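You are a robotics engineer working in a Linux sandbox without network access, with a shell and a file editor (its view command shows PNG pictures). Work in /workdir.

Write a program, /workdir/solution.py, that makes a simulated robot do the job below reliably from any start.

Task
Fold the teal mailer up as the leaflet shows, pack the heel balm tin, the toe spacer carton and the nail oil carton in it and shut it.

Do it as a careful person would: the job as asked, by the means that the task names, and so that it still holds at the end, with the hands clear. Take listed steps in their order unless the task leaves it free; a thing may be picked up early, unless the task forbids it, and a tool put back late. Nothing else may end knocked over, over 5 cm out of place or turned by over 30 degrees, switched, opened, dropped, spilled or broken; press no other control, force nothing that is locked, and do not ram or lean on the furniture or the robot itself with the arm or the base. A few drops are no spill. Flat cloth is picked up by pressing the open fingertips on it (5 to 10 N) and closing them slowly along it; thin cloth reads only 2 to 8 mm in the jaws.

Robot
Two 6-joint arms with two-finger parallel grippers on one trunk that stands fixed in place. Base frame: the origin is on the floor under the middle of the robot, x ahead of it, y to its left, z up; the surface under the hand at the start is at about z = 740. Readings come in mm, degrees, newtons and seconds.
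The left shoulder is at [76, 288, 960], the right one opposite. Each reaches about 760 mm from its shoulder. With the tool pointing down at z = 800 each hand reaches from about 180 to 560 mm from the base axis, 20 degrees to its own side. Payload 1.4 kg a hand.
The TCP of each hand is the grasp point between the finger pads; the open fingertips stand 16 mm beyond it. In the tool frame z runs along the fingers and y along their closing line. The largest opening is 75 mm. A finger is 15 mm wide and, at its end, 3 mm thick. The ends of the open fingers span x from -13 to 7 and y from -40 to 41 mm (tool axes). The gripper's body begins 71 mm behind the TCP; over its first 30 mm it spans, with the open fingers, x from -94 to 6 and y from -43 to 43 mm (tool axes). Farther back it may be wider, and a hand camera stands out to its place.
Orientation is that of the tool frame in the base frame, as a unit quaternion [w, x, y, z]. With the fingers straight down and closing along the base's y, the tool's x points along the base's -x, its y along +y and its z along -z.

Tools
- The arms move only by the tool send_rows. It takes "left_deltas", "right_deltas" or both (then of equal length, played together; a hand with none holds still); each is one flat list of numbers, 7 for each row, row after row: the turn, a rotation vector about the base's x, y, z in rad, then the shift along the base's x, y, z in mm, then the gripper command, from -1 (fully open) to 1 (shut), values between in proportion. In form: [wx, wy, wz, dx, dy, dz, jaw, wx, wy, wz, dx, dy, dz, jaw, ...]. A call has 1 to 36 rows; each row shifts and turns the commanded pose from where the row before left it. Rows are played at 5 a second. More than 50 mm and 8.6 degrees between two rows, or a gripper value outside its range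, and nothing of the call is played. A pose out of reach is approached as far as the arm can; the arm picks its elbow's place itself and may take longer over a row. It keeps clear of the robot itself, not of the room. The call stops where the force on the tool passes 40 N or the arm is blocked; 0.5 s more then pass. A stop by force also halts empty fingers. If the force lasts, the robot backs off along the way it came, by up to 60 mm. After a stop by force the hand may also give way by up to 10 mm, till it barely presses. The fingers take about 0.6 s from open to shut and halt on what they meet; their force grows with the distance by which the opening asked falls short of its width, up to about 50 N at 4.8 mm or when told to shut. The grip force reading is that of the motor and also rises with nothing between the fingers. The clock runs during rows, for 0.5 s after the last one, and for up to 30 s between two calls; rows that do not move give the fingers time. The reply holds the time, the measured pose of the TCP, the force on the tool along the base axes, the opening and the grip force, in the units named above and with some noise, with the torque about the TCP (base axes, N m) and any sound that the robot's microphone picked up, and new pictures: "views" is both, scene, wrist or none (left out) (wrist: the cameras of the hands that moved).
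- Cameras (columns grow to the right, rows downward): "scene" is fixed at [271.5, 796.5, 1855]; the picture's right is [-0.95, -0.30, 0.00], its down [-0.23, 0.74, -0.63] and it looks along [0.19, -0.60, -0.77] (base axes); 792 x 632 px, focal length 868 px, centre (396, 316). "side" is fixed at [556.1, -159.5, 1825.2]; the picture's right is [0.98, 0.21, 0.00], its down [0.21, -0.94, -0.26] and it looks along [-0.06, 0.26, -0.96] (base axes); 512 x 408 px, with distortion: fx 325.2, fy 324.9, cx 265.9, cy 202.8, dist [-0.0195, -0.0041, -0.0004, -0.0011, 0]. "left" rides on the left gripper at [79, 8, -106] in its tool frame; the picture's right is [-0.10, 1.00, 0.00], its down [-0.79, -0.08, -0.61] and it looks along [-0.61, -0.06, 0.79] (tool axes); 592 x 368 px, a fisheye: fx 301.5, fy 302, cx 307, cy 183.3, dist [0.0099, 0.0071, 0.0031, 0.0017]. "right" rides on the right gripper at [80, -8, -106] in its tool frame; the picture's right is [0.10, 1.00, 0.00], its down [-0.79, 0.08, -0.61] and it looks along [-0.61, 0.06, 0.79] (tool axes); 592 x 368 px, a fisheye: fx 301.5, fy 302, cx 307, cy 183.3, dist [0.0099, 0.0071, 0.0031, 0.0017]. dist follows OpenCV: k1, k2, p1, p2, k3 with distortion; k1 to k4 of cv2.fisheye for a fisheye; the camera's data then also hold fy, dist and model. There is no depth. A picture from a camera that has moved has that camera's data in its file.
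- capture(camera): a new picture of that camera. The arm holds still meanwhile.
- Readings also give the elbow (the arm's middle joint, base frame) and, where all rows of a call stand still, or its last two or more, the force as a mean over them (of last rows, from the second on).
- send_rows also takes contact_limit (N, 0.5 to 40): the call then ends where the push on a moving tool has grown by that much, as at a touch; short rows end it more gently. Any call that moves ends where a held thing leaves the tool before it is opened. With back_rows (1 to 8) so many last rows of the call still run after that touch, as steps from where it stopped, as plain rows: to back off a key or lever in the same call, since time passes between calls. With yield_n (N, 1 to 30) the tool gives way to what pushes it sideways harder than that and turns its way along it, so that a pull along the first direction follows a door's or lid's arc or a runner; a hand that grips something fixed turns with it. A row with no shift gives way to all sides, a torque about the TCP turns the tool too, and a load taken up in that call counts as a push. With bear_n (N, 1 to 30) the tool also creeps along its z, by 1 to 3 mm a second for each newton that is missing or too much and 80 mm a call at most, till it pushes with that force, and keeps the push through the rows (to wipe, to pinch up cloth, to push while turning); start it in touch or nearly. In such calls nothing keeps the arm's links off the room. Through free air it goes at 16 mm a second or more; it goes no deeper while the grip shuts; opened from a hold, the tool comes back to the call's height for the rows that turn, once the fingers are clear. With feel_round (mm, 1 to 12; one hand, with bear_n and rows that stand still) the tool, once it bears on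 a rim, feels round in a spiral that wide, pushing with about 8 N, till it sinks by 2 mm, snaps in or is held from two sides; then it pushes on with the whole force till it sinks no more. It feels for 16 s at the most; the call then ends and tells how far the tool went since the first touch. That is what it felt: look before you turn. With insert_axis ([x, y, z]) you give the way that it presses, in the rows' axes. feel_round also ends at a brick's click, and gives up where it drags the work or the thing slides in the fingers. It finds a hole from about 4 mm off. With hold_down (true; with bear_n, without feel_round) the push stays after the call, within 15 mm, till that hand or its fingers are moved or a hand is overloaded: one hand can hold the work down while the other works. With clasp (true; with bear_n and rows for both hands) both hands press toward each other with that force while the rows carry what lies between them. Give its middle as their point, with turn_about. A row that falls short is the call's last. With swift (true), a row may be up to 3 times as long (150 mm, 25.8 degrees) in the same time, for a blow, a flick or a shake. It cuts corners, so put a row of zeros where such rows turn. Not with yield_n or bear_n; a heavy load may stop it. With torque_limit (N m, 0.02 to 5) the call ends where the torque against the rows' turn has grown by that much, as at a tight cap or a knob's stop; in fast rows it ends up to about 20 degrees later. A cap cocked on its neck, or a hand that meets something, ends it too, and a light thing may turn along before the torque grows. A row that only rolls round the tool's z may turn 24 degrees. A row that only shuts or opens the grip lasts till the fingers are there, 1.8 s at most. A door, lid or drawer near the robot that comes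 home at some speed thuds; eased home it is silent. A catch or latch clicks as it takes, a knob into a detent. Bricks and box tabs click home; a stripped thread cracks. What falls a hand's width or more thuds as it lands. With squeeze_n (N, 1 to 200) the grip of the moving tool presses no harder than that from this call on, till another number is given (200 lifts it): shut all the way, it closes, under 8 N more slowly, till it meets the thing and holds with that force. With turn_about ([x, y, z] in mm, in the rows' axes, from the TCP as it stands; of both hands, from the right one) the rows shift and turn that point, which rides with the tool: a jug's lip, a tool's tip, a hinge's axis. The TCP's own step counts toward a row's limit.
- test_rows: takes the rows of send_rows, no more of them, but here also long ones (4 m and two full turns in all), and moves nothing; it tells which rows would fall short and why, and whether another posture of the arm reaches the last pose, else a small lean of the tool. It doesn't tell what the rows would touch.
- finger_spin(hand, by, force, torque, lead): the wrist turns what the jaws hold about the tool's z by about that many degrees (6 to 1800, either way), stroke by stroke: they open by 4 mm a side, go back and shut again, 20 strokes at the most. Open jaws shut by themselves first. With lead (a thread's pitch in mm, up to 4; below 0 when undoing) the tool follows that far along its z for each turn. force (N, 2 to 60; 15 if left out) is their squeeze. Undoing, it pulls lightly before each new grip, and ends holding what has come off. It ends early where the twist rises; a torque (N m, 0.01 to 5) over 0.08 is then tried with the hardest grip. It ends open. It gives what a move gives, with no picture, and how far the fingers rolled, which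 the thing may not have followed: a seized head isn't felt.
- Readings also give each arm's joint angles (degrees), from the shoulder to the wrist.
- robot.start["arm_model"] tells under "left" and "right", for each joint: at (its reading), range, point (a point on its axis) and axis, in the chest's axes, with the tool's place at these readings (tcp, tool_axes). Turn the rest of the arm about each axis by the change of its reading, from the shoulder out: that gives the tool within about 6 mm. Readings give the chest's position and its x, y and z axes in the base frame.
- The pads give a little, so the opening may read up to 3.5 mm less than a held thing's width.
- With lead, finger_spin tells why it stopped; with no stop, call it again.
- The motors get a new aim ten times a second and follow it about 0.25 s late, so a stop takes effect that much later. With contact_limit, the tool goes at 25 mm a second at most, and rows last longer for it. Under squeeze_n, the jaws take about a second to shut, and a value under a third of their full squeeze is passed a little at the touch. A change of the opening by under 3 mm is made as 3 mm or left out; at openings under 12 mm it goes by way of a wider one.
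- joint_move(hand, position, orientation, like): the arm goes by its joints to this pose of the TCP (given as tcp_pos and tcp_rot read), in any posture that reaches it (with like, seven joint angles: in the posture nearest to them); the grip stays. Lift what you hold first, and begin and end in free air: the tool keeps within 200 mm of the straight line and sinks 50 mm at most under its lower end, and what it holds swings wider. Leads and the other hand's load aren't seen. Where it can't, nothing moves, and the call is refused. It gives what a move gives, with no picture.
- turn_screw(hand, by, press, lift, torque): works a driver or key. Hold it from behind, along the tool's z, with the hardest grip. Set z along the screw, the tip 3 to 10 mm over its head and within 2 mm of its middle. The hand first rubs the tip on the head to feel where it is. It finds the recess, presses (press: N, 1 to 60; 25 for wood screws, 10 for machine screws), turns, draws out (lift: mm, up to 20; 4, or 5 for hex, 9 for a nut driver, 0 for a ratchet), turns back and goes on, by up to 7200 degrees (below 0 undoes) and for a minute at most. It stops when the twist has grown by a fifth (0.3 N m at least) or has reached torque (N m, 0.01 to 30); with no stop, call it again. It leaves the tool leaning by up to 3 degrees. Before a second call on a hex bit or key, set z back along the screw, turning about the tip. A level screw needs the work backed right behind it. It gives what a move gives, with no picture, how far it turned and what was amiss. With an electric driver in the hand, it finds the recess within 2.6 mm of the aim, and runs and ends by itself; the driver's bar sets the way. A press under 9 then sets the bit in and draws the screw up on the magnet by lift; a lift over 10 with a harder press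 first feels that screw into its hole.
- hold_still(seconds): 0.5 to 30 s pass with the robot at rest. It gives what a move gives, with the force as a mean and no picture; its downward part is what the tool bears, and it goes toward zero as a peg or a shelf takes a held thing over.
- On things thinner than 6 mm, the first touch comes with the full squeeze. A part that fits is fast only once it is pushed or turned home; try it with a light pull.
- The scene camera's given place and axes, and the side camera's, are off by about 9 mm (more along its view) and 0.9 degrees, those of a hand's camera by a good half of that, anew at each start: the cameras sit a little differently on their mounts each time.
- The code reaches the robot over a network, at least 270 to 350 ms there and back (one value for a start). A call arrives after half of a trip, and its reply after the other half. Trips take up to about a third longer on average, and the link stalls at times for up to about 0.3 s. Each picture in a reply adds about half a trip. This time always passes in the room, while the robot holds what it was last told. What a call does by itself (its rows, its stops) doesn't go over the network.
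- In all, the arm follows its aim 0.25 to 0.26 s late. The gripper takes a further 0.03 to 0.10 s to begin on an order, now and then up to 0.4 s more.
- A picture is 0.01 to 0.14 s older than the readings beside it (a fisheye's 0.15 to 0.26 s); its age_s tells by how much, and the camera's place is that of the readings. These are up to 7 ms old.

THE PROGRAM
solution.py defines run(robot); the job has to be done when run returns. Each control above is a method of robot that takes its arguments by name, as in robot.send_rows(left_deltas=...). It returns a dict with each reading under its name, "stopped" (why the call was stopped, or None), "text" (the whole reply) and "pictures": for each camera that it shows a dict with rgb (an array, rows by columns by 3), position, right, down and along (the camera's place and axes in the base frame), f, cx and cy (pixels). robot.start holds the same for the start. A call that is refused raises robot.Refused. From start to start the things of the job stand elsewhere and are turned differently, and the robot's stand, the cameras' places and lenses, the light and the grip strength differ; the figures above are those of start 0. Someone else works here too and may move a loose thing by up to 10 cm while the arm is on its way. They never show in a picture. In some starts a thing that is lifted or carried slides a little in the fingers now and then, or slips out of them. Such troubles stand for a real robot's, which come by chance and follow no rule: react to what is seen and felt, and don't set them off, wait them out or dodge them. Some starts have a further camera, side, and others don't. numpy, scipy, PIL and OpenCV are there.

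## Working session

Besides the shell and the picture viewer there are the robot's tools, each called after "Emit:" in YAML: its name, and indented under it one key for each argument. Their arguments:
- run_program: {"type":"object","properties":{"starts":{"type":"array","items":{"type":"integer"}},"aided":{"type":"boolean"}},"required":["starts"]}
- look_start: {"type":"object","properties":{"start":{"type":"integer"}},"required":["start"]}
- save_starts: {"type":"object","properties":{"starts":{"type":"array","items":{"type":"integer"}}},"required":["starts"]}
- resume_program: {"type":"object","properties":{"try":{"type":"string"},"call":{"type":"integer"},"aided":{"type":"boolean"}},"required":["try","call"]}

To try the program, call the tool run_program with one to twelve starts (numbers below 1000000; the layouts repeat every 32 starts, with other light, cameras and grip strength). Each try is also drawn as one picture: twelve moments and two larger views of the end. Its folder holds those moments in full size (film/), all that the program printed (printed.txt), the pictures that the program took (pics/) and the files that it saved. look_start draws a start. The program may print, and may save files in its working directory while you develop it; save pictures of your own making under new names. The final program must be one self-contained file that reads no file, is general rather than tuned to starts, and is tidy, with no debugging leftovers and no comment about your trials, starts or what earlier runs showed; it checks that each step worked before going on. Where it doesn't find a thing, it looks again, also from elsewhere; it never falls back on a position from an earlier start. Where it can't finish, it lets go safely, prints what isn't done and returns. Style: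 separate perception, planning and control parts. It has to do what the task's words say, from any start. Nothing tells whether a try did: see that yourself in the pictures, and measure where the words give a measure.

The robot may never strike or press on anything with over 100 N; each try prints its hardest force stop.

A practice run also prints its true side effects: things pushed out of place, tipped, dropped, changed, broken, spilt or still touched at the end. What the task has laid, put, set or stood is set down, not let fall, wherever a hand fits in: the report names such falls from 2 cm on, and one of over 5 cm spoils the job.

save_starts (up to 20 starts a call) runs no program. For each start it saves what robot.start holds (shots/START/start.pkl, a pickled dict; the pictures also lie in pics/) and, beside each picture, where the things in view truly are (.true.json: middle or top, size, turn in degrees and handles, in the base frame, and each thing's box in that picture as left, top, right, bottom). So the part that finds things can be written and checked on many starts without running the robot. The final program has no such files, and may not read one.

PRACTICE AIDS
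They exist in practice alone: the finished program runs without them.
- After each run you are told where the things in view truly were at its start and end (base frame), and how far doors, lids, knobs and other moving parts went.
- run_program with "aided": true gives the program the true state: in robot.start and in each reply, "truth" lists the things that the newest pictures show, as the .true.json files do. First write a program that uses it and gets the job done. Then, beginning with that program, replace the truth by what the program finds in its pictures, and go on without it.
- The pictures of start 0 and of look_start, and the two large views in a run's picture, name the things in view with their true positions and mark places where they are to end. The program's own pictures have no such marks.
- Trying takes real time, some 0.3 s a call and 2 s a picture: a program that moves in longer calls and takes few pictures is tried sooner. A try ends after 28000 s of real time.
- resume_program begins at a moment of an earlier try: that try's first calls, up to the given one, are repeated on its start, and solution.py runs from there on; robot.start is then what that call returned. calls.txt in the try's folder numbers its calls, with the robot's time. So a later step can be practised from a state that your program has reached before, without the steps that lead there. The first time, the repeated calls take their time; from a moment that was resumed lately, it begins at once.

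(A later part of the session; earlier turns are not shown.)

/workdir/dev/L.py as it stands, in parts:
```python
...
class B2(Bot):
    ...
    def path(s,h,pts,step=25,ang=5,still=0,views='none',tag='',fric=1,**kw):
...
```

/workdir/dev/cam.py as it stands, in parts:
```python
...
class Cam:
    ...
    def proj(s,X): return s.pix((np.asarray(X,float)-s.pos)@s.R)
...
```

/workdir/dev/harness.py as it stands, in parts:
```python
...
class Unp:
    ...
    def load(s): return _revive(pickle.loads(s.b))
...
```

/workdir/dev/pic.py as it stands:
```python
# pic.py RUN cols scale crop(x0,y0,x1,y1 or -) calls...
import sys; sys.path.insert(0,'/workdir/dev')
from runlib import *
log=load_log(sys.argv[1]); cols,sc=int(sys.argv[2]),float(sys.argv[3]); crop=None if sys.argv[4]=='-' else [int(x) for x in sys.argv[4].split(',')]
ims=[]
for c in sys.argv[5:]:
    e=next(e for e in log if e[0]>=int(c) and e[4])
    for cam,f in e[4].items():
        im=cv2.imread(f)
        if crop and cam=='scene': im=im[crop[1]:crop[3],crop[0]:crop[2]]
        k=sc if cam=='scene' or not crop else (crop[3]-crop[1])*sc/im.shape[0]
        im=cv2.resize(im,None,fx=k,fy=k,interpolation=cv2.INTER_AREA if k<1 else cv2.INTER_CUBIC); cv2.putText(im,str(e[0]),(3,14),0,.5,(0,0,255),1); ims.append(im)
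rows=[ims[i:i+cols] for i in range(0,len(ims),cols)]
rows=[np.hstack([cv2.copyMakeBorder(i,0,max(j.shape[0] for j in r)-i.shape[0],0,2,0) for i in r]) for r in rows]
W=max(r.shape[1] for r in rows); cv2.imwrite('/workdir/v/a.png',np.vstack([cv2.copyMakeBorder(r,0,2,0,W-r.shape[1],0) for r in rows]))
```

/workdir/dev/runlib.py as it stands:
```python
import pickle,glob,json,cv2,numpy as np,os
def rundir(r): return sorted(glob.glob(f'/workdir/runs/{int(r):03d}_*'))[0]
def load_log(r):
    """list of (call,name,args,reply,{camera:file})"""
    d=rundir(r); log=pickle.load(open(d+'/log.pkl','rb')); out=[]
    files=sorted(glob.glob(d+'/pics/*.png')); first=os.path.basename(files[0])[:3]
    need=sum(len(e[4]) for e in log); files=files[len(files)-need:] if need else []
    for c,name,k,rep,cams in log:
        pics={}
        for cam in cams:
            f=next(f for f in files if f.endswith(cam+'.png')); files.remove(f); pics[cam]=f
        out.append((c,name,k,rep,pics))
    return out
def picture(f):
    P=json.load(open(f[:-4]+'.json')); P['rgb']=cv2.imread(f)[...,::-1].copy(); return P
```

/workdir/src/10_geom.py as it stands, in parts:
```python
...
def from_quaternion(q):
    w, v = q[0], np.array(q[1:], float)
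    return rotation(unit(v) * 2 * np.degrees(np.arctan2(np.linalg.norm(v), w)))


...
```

View /workdir/runs/039_start0/film.png

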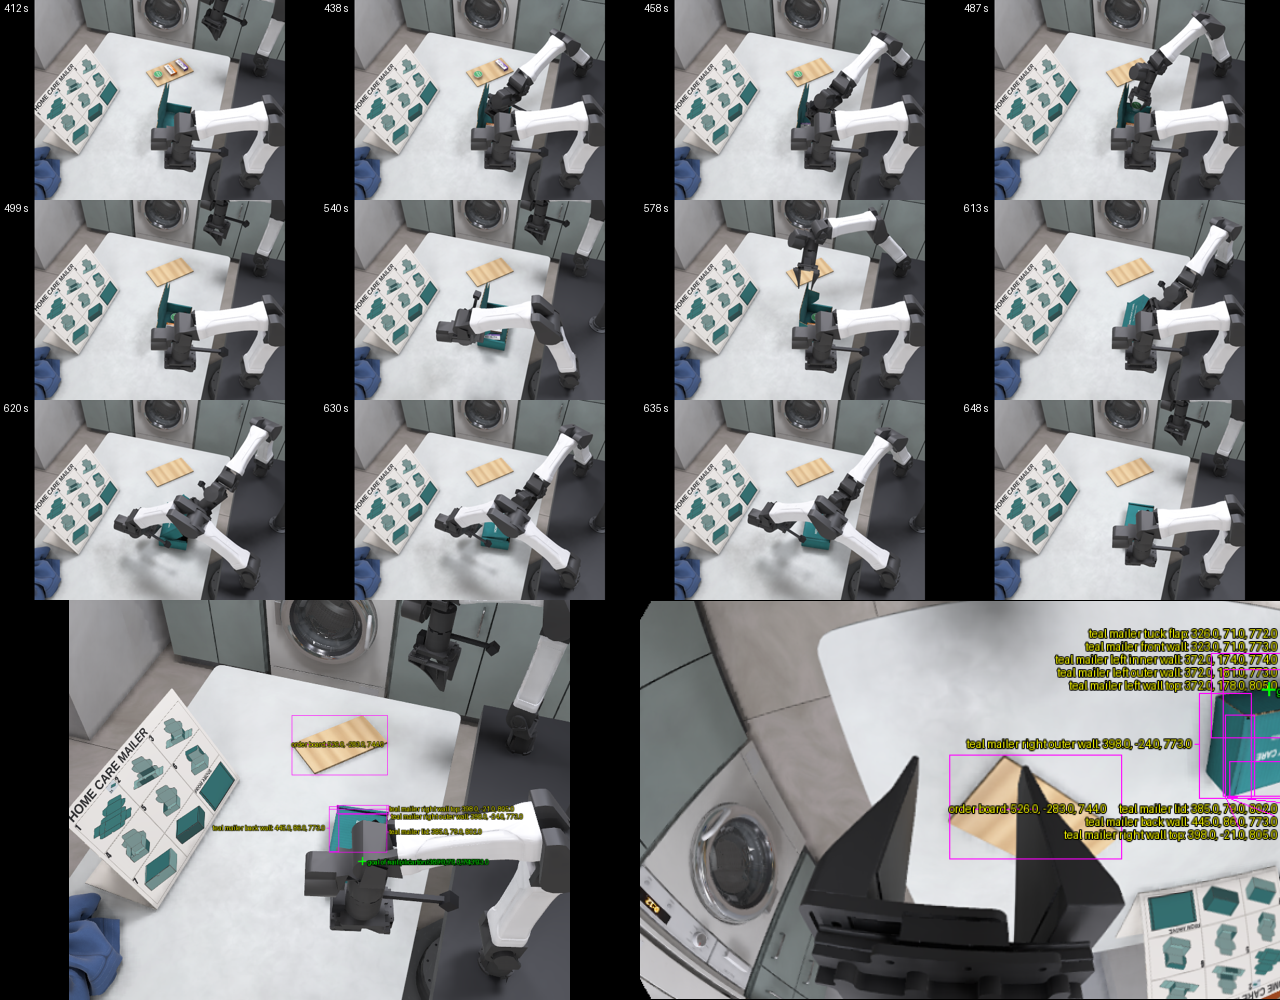

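```bash
cd /workdir; cat dev/model0.py | head -40; python3 - <<'E'
import sys; sys.path.insert(0,'dev')
from runlib import *
for r in range(17,40):
    try: L=load_log(r)
    except Exception as e: print(r,'-',str(e)[:40]); continue
    n={}
    for e in L:
        for c in e[4]: n[c]=n.get(c,0)+1
    print(r,L[0][0],L[-1][0],n)
E
python3 dev/pic.py 39 3 0.8 - 297 303 339 345 354 359 368 381 387
```

```text
T=2.8
def mirror(poly): return [(u,-v) for u,v in poly[::-1]]
def build():
    P={}
    def add(n,par,pt,ax,poly): P[n]=dict(name=n,parent=par,pt=np.array([*pt,0.]),ax=np.array([*ax,0.]),poly=np.array([(u,v,0.) for u,v in poly]))
    add('base',None,(0,0),(0,1),[(-61.5,-103),(61.5,-103),(61.5,103),(-61.5,103)])
    notch=[(-124.7+10*np.sin(a),10*np.cos(a)) for a in np.linspace(0,np.pi,7)]
    add('front','base',(-61.5,0),(0,1),[(-124.7,-99.8),(-61.5,-99.8),(-61.5,99.8),(-124.7,99.8)]+notch)
    add('back','base',(61.5,0),(0,-1),[(61.5,-99.8),(124.7,-99.8),(124.7,99.8),(61.5,99.8)])
    add('lid','back',(124.7,0),(0,-1),[(124.7,-91.8),(244,-91.8),(244,91.8),(124.7,91.8)])
    arc=[(283+18*np.cos(a),69.5+18*np.sin(a)) for a in np.linspace(0,np.pi/2,4)]
    add('tuck','lid',(244,0),(0,-1),[(244,-87.5)]+mirror(arc)+arc+[(244,87.5)])
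    ear=[(64.5,99.8),(122.7,99.8),(120.5,134),(106.5,158),(68,158),(64.5,154)]
    for s,sd in ((1,'L'),(-1,'R')):
        m=(lambda p:p) if s>0 else mirror
        add('fe'+sd,'front',(0,s*99.8),(s,0),m([(-u,v) for u,v in ear[::-1]]))
        add('be'+sd,'back',(0,s*99.8),(s,0),m(ear))
        add('out'+sd,'base',(0,s*103),(s,0),m([(-62.5,103),(62.5,103),(62.5,166.4),(-62.5,166.4)]))
        add('top'+sd,'out'+sd,(0,s*166.4),(s,0),m([(-58.5,166.4),(58.5,166.4),(58.5,173.1),(-58.5,173.1)]))
        add('in'+sd,'top'+sd,(0,s*173.1),(s,0),m([(-58.5,173.1),(58.5,173.1),(55.5,234.7),(-55.5,234.7)]))
        add('wing'+sd,'lid',(0,s*91.8),(s,0),m([(128,91.8),(236,91.8),(218,146.5),(178,146.5),(158,134),(140,119),(130,104)]))
    return P
PAN=build()
def inside(poly,pts):
    x,y=pts[...,0],pts[...,1]; r=np.zeros(x.shape,bool)
    for a,b in zip(poly,np.roll(poly,-1,0)):
        if a[1]!=b[1]: r^=((a[1]>y)!=(b[1]>y))&(x<a[0]+(y-a[1])*(b[0]-a[0])/(b[1]-a[1]))
    return r
def flat_outline(step=6):
    pts=[];nrm=[];tag=[]
    for n,p in PAN.items():
        for k,(a,b) in enumerate(zip(p['poly'],np.roll(p['poly'],-1,0))):
            d=b-a;l=np.linalg.norm(d);m=max(1,int(l/step));nn=np.array([d[1],-d[0],0])/l
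            for t in (np.arange(m)+.5)/m:
                x=a+t*d
                if not any(inside(q['poly'],np.array([x+nn*1,x+nn*7])).any() for q in PAN.values()): pts.append(x);nrm.append(nn);tag.append((n,k))
    return np.array(pts),np.array(nrm),tag
OUT,OUTN,OUTT=flat_outline()
def teal(rgb):
    f=cv2.GaussianBlur(rgb.astype(np.float32),(0,0),0.7)
17 1 49 {'scene': 22, 'left': 7}
18 50 77 {'scene': 12, 'left': 3, 'right': 1}
19 60 128 {'scene': 23, 'left': 23}
20 60 114 {'scene': 18, 'left': 18}
21 60 74 {'scene': 5, 'left': 5}
22 60 96 {'scene': 12, 'left': 12}
23 50 112 {'scene': 18, 'right': 2, 'left': 16}
24 35 80 {'scene': 12, 'left': 8}
25 73 104 {'scene': 12, 'right': 1, 'left': 4}
26 105 115 {'scene': 4, 'right': 2}
27 1 8 {}
28 113 145 {'scene': 10, 'left': 3, 'right': 3}
29 136 183 {'scene': 16, 'right': 16}
30 184 240 {'scene': 19, 'right': 19}
31 184 190 {'scene': 3, 'right': 1}
32 191 225 {'scene': 12, 'right': 11}
33 223 236 {'right': 7}
34 237 284 {'scene': 19, 'left': 3}
35 255 272 {'scene': 8, 'left': 1}
36 255 294 {'scene': 15, 'left': 2, 'right': 1}
37 295 325 {'scene': 6, 'right': 6}
38 295 474 {'scene': 45, 'right': 42, 'left': 30}
39 295 413 {'scene': 27, 'right': 16, 'left': 12}
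```

View /workdir/v/a.png

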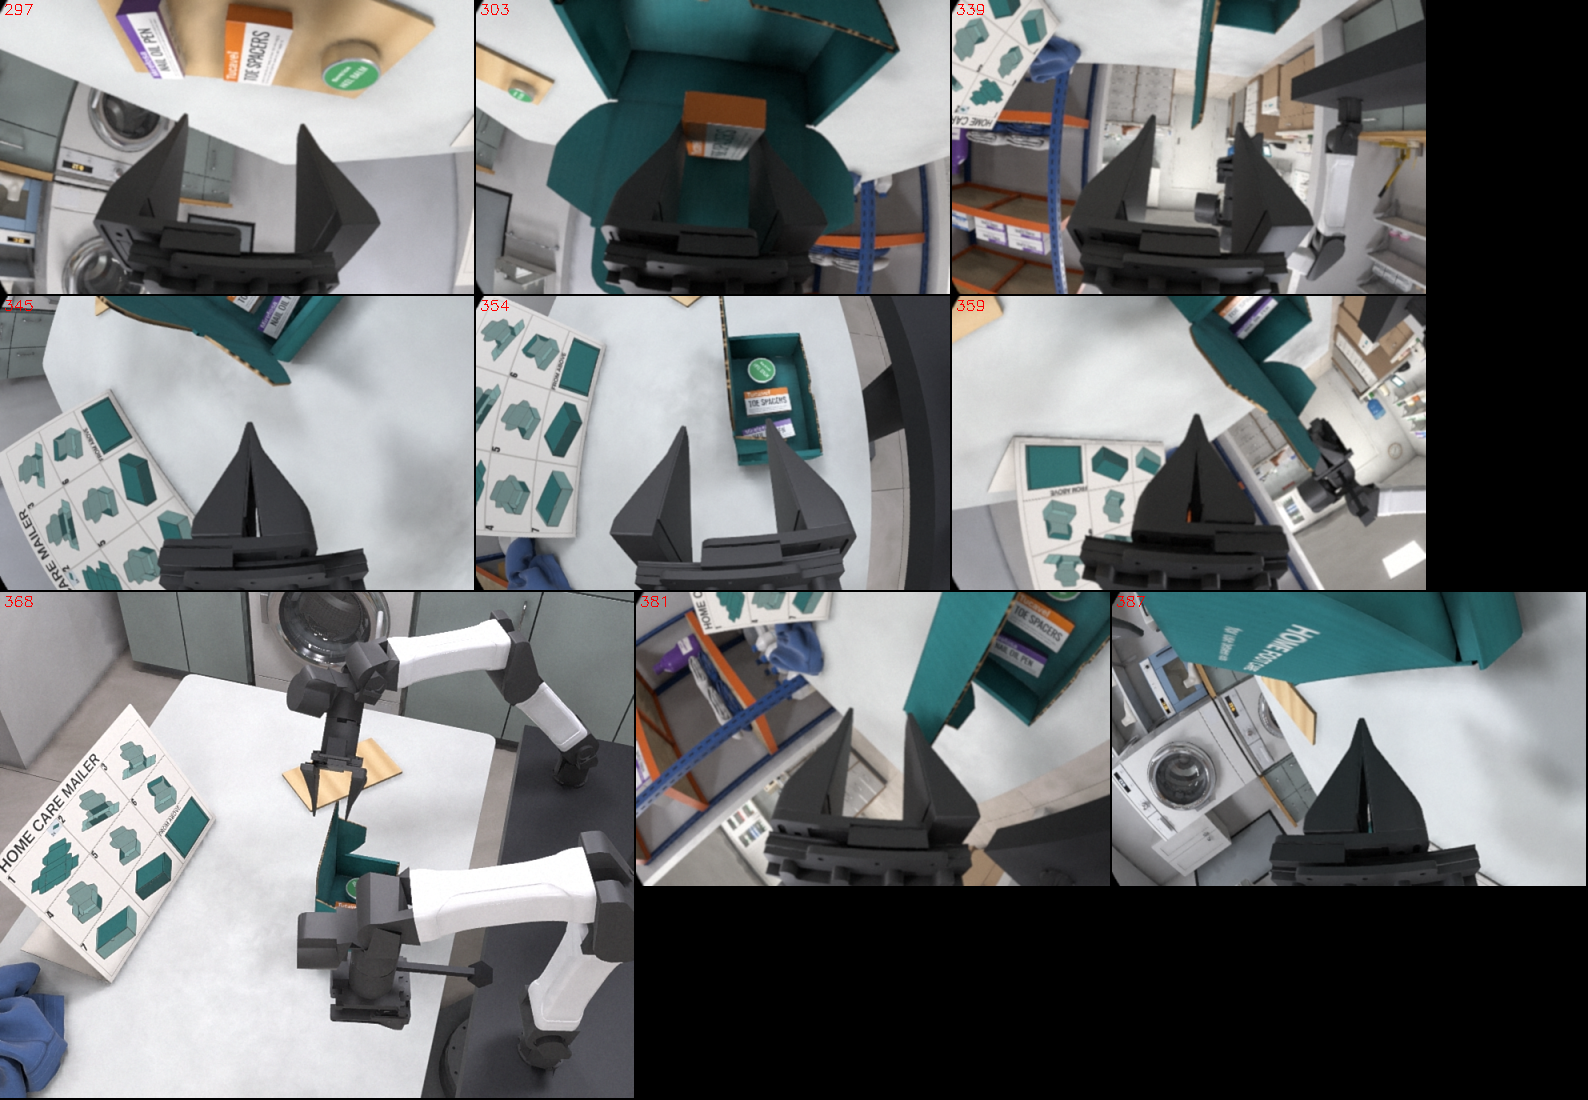

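```bash
cd /workdir; sed -n 40,65p dev/model0.py; python3 - <<'E'
import pickle,numpy as np,cv2,sys
sys.path.insert(0,'dev')
np.set_printoptions(precision=2,suppress=True,linewidth=200)
exec(open('src/10_geom.py').read())
ims=[];A=[]
for n in range(32):
    s=pickle.load(open(f'shots/{n}/start.pkl','rb')); P=s['pictures']
    row=list(P['scene']['position'])+[P['scene']['f']]
    for h in('left','right'):
        R=from_quaternion(s[h+'_tcp_rot']); row+=list((np.array(P[h]['position'])-s[h+'_tcp_pos'])@R)+list(np.array(P[h]['along'])@R*57.3)[:2]+[P[h]['f'],P[h]['cx'],P[h]['cy']]
    row+=list(s['left_tcp_pos'])+list(s['right_tcp_pos']); A.append(row)
    if n<12: ims.append(cv2.resize(P['scene']['rgb'][...,::-1],(396,316),interpolation=cv2.INTER_AREA))
A=np.array(A); print(A.mean(0));print(A.std(0));print(A.min(0));print(A.max(0)); print(P['left'].keys(),P['scene'].keys())
cv2.imwrite('v/a.png',np.vstack([np.hstack(ims[i:i+4]) for i in range(0,12,4)]))
E
```

```text
    f=cv2.GaussianBlur(rgb.astype(np.float32),(0,0),0.7)
    return (np.minimum(f[...,1],f[...,2]*1.1)-f[...,0])/(f[...,1]+10)
def samp(im,uv): return cv2.remap(im,uv[...,0].astype(np.float32),uv[...,1].astype(np.float32),cv2.INTER_LINEAR,borderValue=np.nan)
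def fit_flat(c,R,p,ranges=(25,15,8,4,3,3)):
    """R,p: mailer frame in camera's world. refine by 6 dof"""
    red=c.rgb[...,0].astype(np.float32); te=teal(c.rgb)
    for w in ranges:
        cp=(c.pos-p)@R
        X=OUT.copy(); X[:,2]=np.where(((cp-OUT)*OUTN).sum(1)>0,-T/2,T/2)
        W=X@R.T+p; uv=c.proj(W); tg=c.proj(W+np.cross([0,0,1],OUTN)@R.T)-uv; n=np.c_[tg[:,1],-tg[:,0]]; n/=np.linalg.norm(n,axis=1)[:,None]
        n*=np.sign(((c.proj(W+OUTN@R.T)-uv)*n).sum(1))[:,None]
        s=np.arange(-w-4,w+4.1,.5); g=uv[:,None]+s[None,:,None]*n[:,None]
        r=samp(red,g); t=samp(te,g)
        ok=(t[:,:-16]>.25)&(t[:,16:]<.12)&(r[:,16:]>r[:,:-16]+40)
        sc=np.nan_to_num((r[:,10:-6]-r[:,6:-10])*ok)*np.exp(-.5*(s[8:-8]/w)**2)
        j=sc.argmax(1); good=sc.max(1)>12; I=np.arange(len(j))
        seg=np.nan_to_num(r[I[:,None],j[:,None]+8+np.arange(-5,6)]); d=np.maximum(np.diff(seg,axis=1),0)**2
        off=s[j+8]+.5*(d*np.arange(-4.5,5)).sum(1)/(d.sum(1)+1e-6)
        tgt=uv+off[:,None]*n
        for it in range(3):
            def res(x): return ((c.proj(X[good]@(rv(x[:3]/100)@R).T+p+x[3:])-tgt[good])*n[good]).sum(1)
            r0=res(np.zeros(6)); J=np.array([res(e*.01)-r0 for e in np.eye(6)]).T/.01
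            wt=1/(1+(r0/max(.6,w/5))**2)
            x=-np.linalg.solve(J.T@(J*wt[:,None])+1e-2*np.eye(6),J.T@(wt*r0)); R=rv(x[:3]/100)@R; p=p+x[3:]
    mm=r0/np.abs(((c.proj(X[good]@R.T+p+OUTN[good]@R.T)-c.proj(X[good]@R.T+p))*n[good]).sum(1))
    return R,p,good,r0,mm
[ 191.3   540.8  1654.57  773.15   80.05    7.32 -107.18  -34.92   -3.41  301.5   307.    183.3    80.25   -7.56 -106.05  -34.91    3.43  301.5   307.    183.3   294.11  116.55  979.55  300.53
 -319.14  974.56]
[257.56 572.3  200.11 101.77   0.73   0.22   0.76   0.06   0.07   0.     0.     0.     0.29   0.17   0.26   0.05   0.07   0.     0.     0.    30.87  78.9   27.05  35.27 165.41  25.78]
[-526.3  -812.5  1339.8   612.5    76.78    6.86 -107.69  -35.03   -3.56  301.5   307.    183.3    79.86   -7.85 -106.47  -34.98    3.29  301.5   307.    183.3   250.6   -30.7   951.8   228.3
 -582.3   951.1 ]
[ 946.1  1343.3  2246.7   868.2    82.19    7.66 -103.4   -34.81   -3.22  301.5   307.    183.3    81.55   -7.18 -105.04  -34.81    3.62  301.5   307.    183.3   353.6   291.   1026.4   374.7
  -70.6  1029.8 ]
dict_keys(['position', 'right', 'down', 'along', 'f', 'cx', 'cy', 'fy', 'dist', 'model', 'age_s', 'rgb']) dict_keys(['position', 'right', 'down', 'along', 'f', 'cx', 'cy', 'age_s', 'rgb'])
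```

View /workdir/v/a.png

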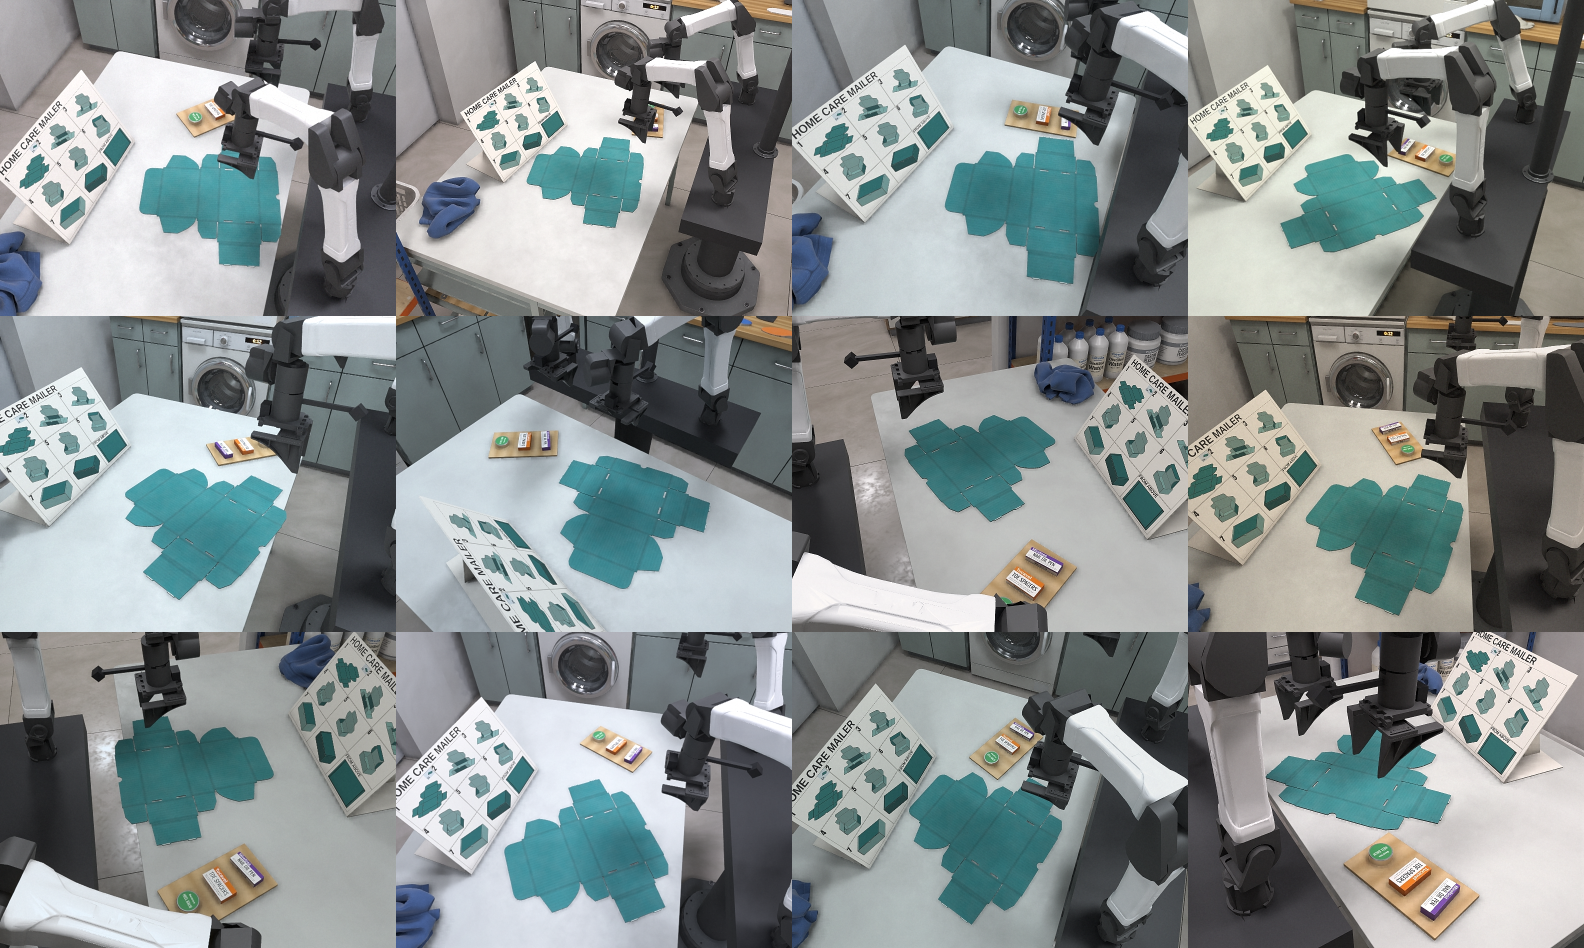

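```bash
cd /workdir; cat > dev/e11.py <<'E'
import pickle,numpy as np,cv2,sys
sys.path.insert(0,'dev')
from cam import *
exec(open('src/10_geom.py').read())
rows=[]
for h in('left','right'):
  for sg in (1,-1):
    ims=[]
    for n in range(10):
        s=pickle.load(open(f'shots/{n}/start.pkl','rb')); c=Cam(s['pictures'][h]); R=from_quaternion(s[h+'_tcp_rot']); p=np.array(s[h+'_tcp_pos'])
        P=np.array([(7,sg*37.5,16),(7,sg*40.5,16),(-6,sg*37.5,16),(-6,sg*40.5,16),(7,sg*37.5,0),(7,sg*44.5,0),(-20,sg*37.5,0),(7,sg*37.5,-20),(7,sg*51.5,-20),(-48,sg*37.5,-20)])
        uv=c.proj(P@R.T+p); o=np.round(uv[0]).astype(int)-(26,26)
        im=cv2.resize(c.rgb[o[1]:o[1]+70,o[0]:o[0]+52,::-1],None,fx=3,fy=3,interpolation=cv2.INTER_CUBIC)
        for i,x in enumerate(uv): cv2.circle(im,tuple(np.round((x-o+.5)*3-.5).astype(int)),2,(0,0,255) if P[i,0]==7 else (0,200,0),-1)
        ims.append(im)
    rows.append(np.hstack(ims))
cv2.imwrite('v/a.png',np.vstack(rows))
E
python3 dev/e11.py
```

```text
(no output)
```

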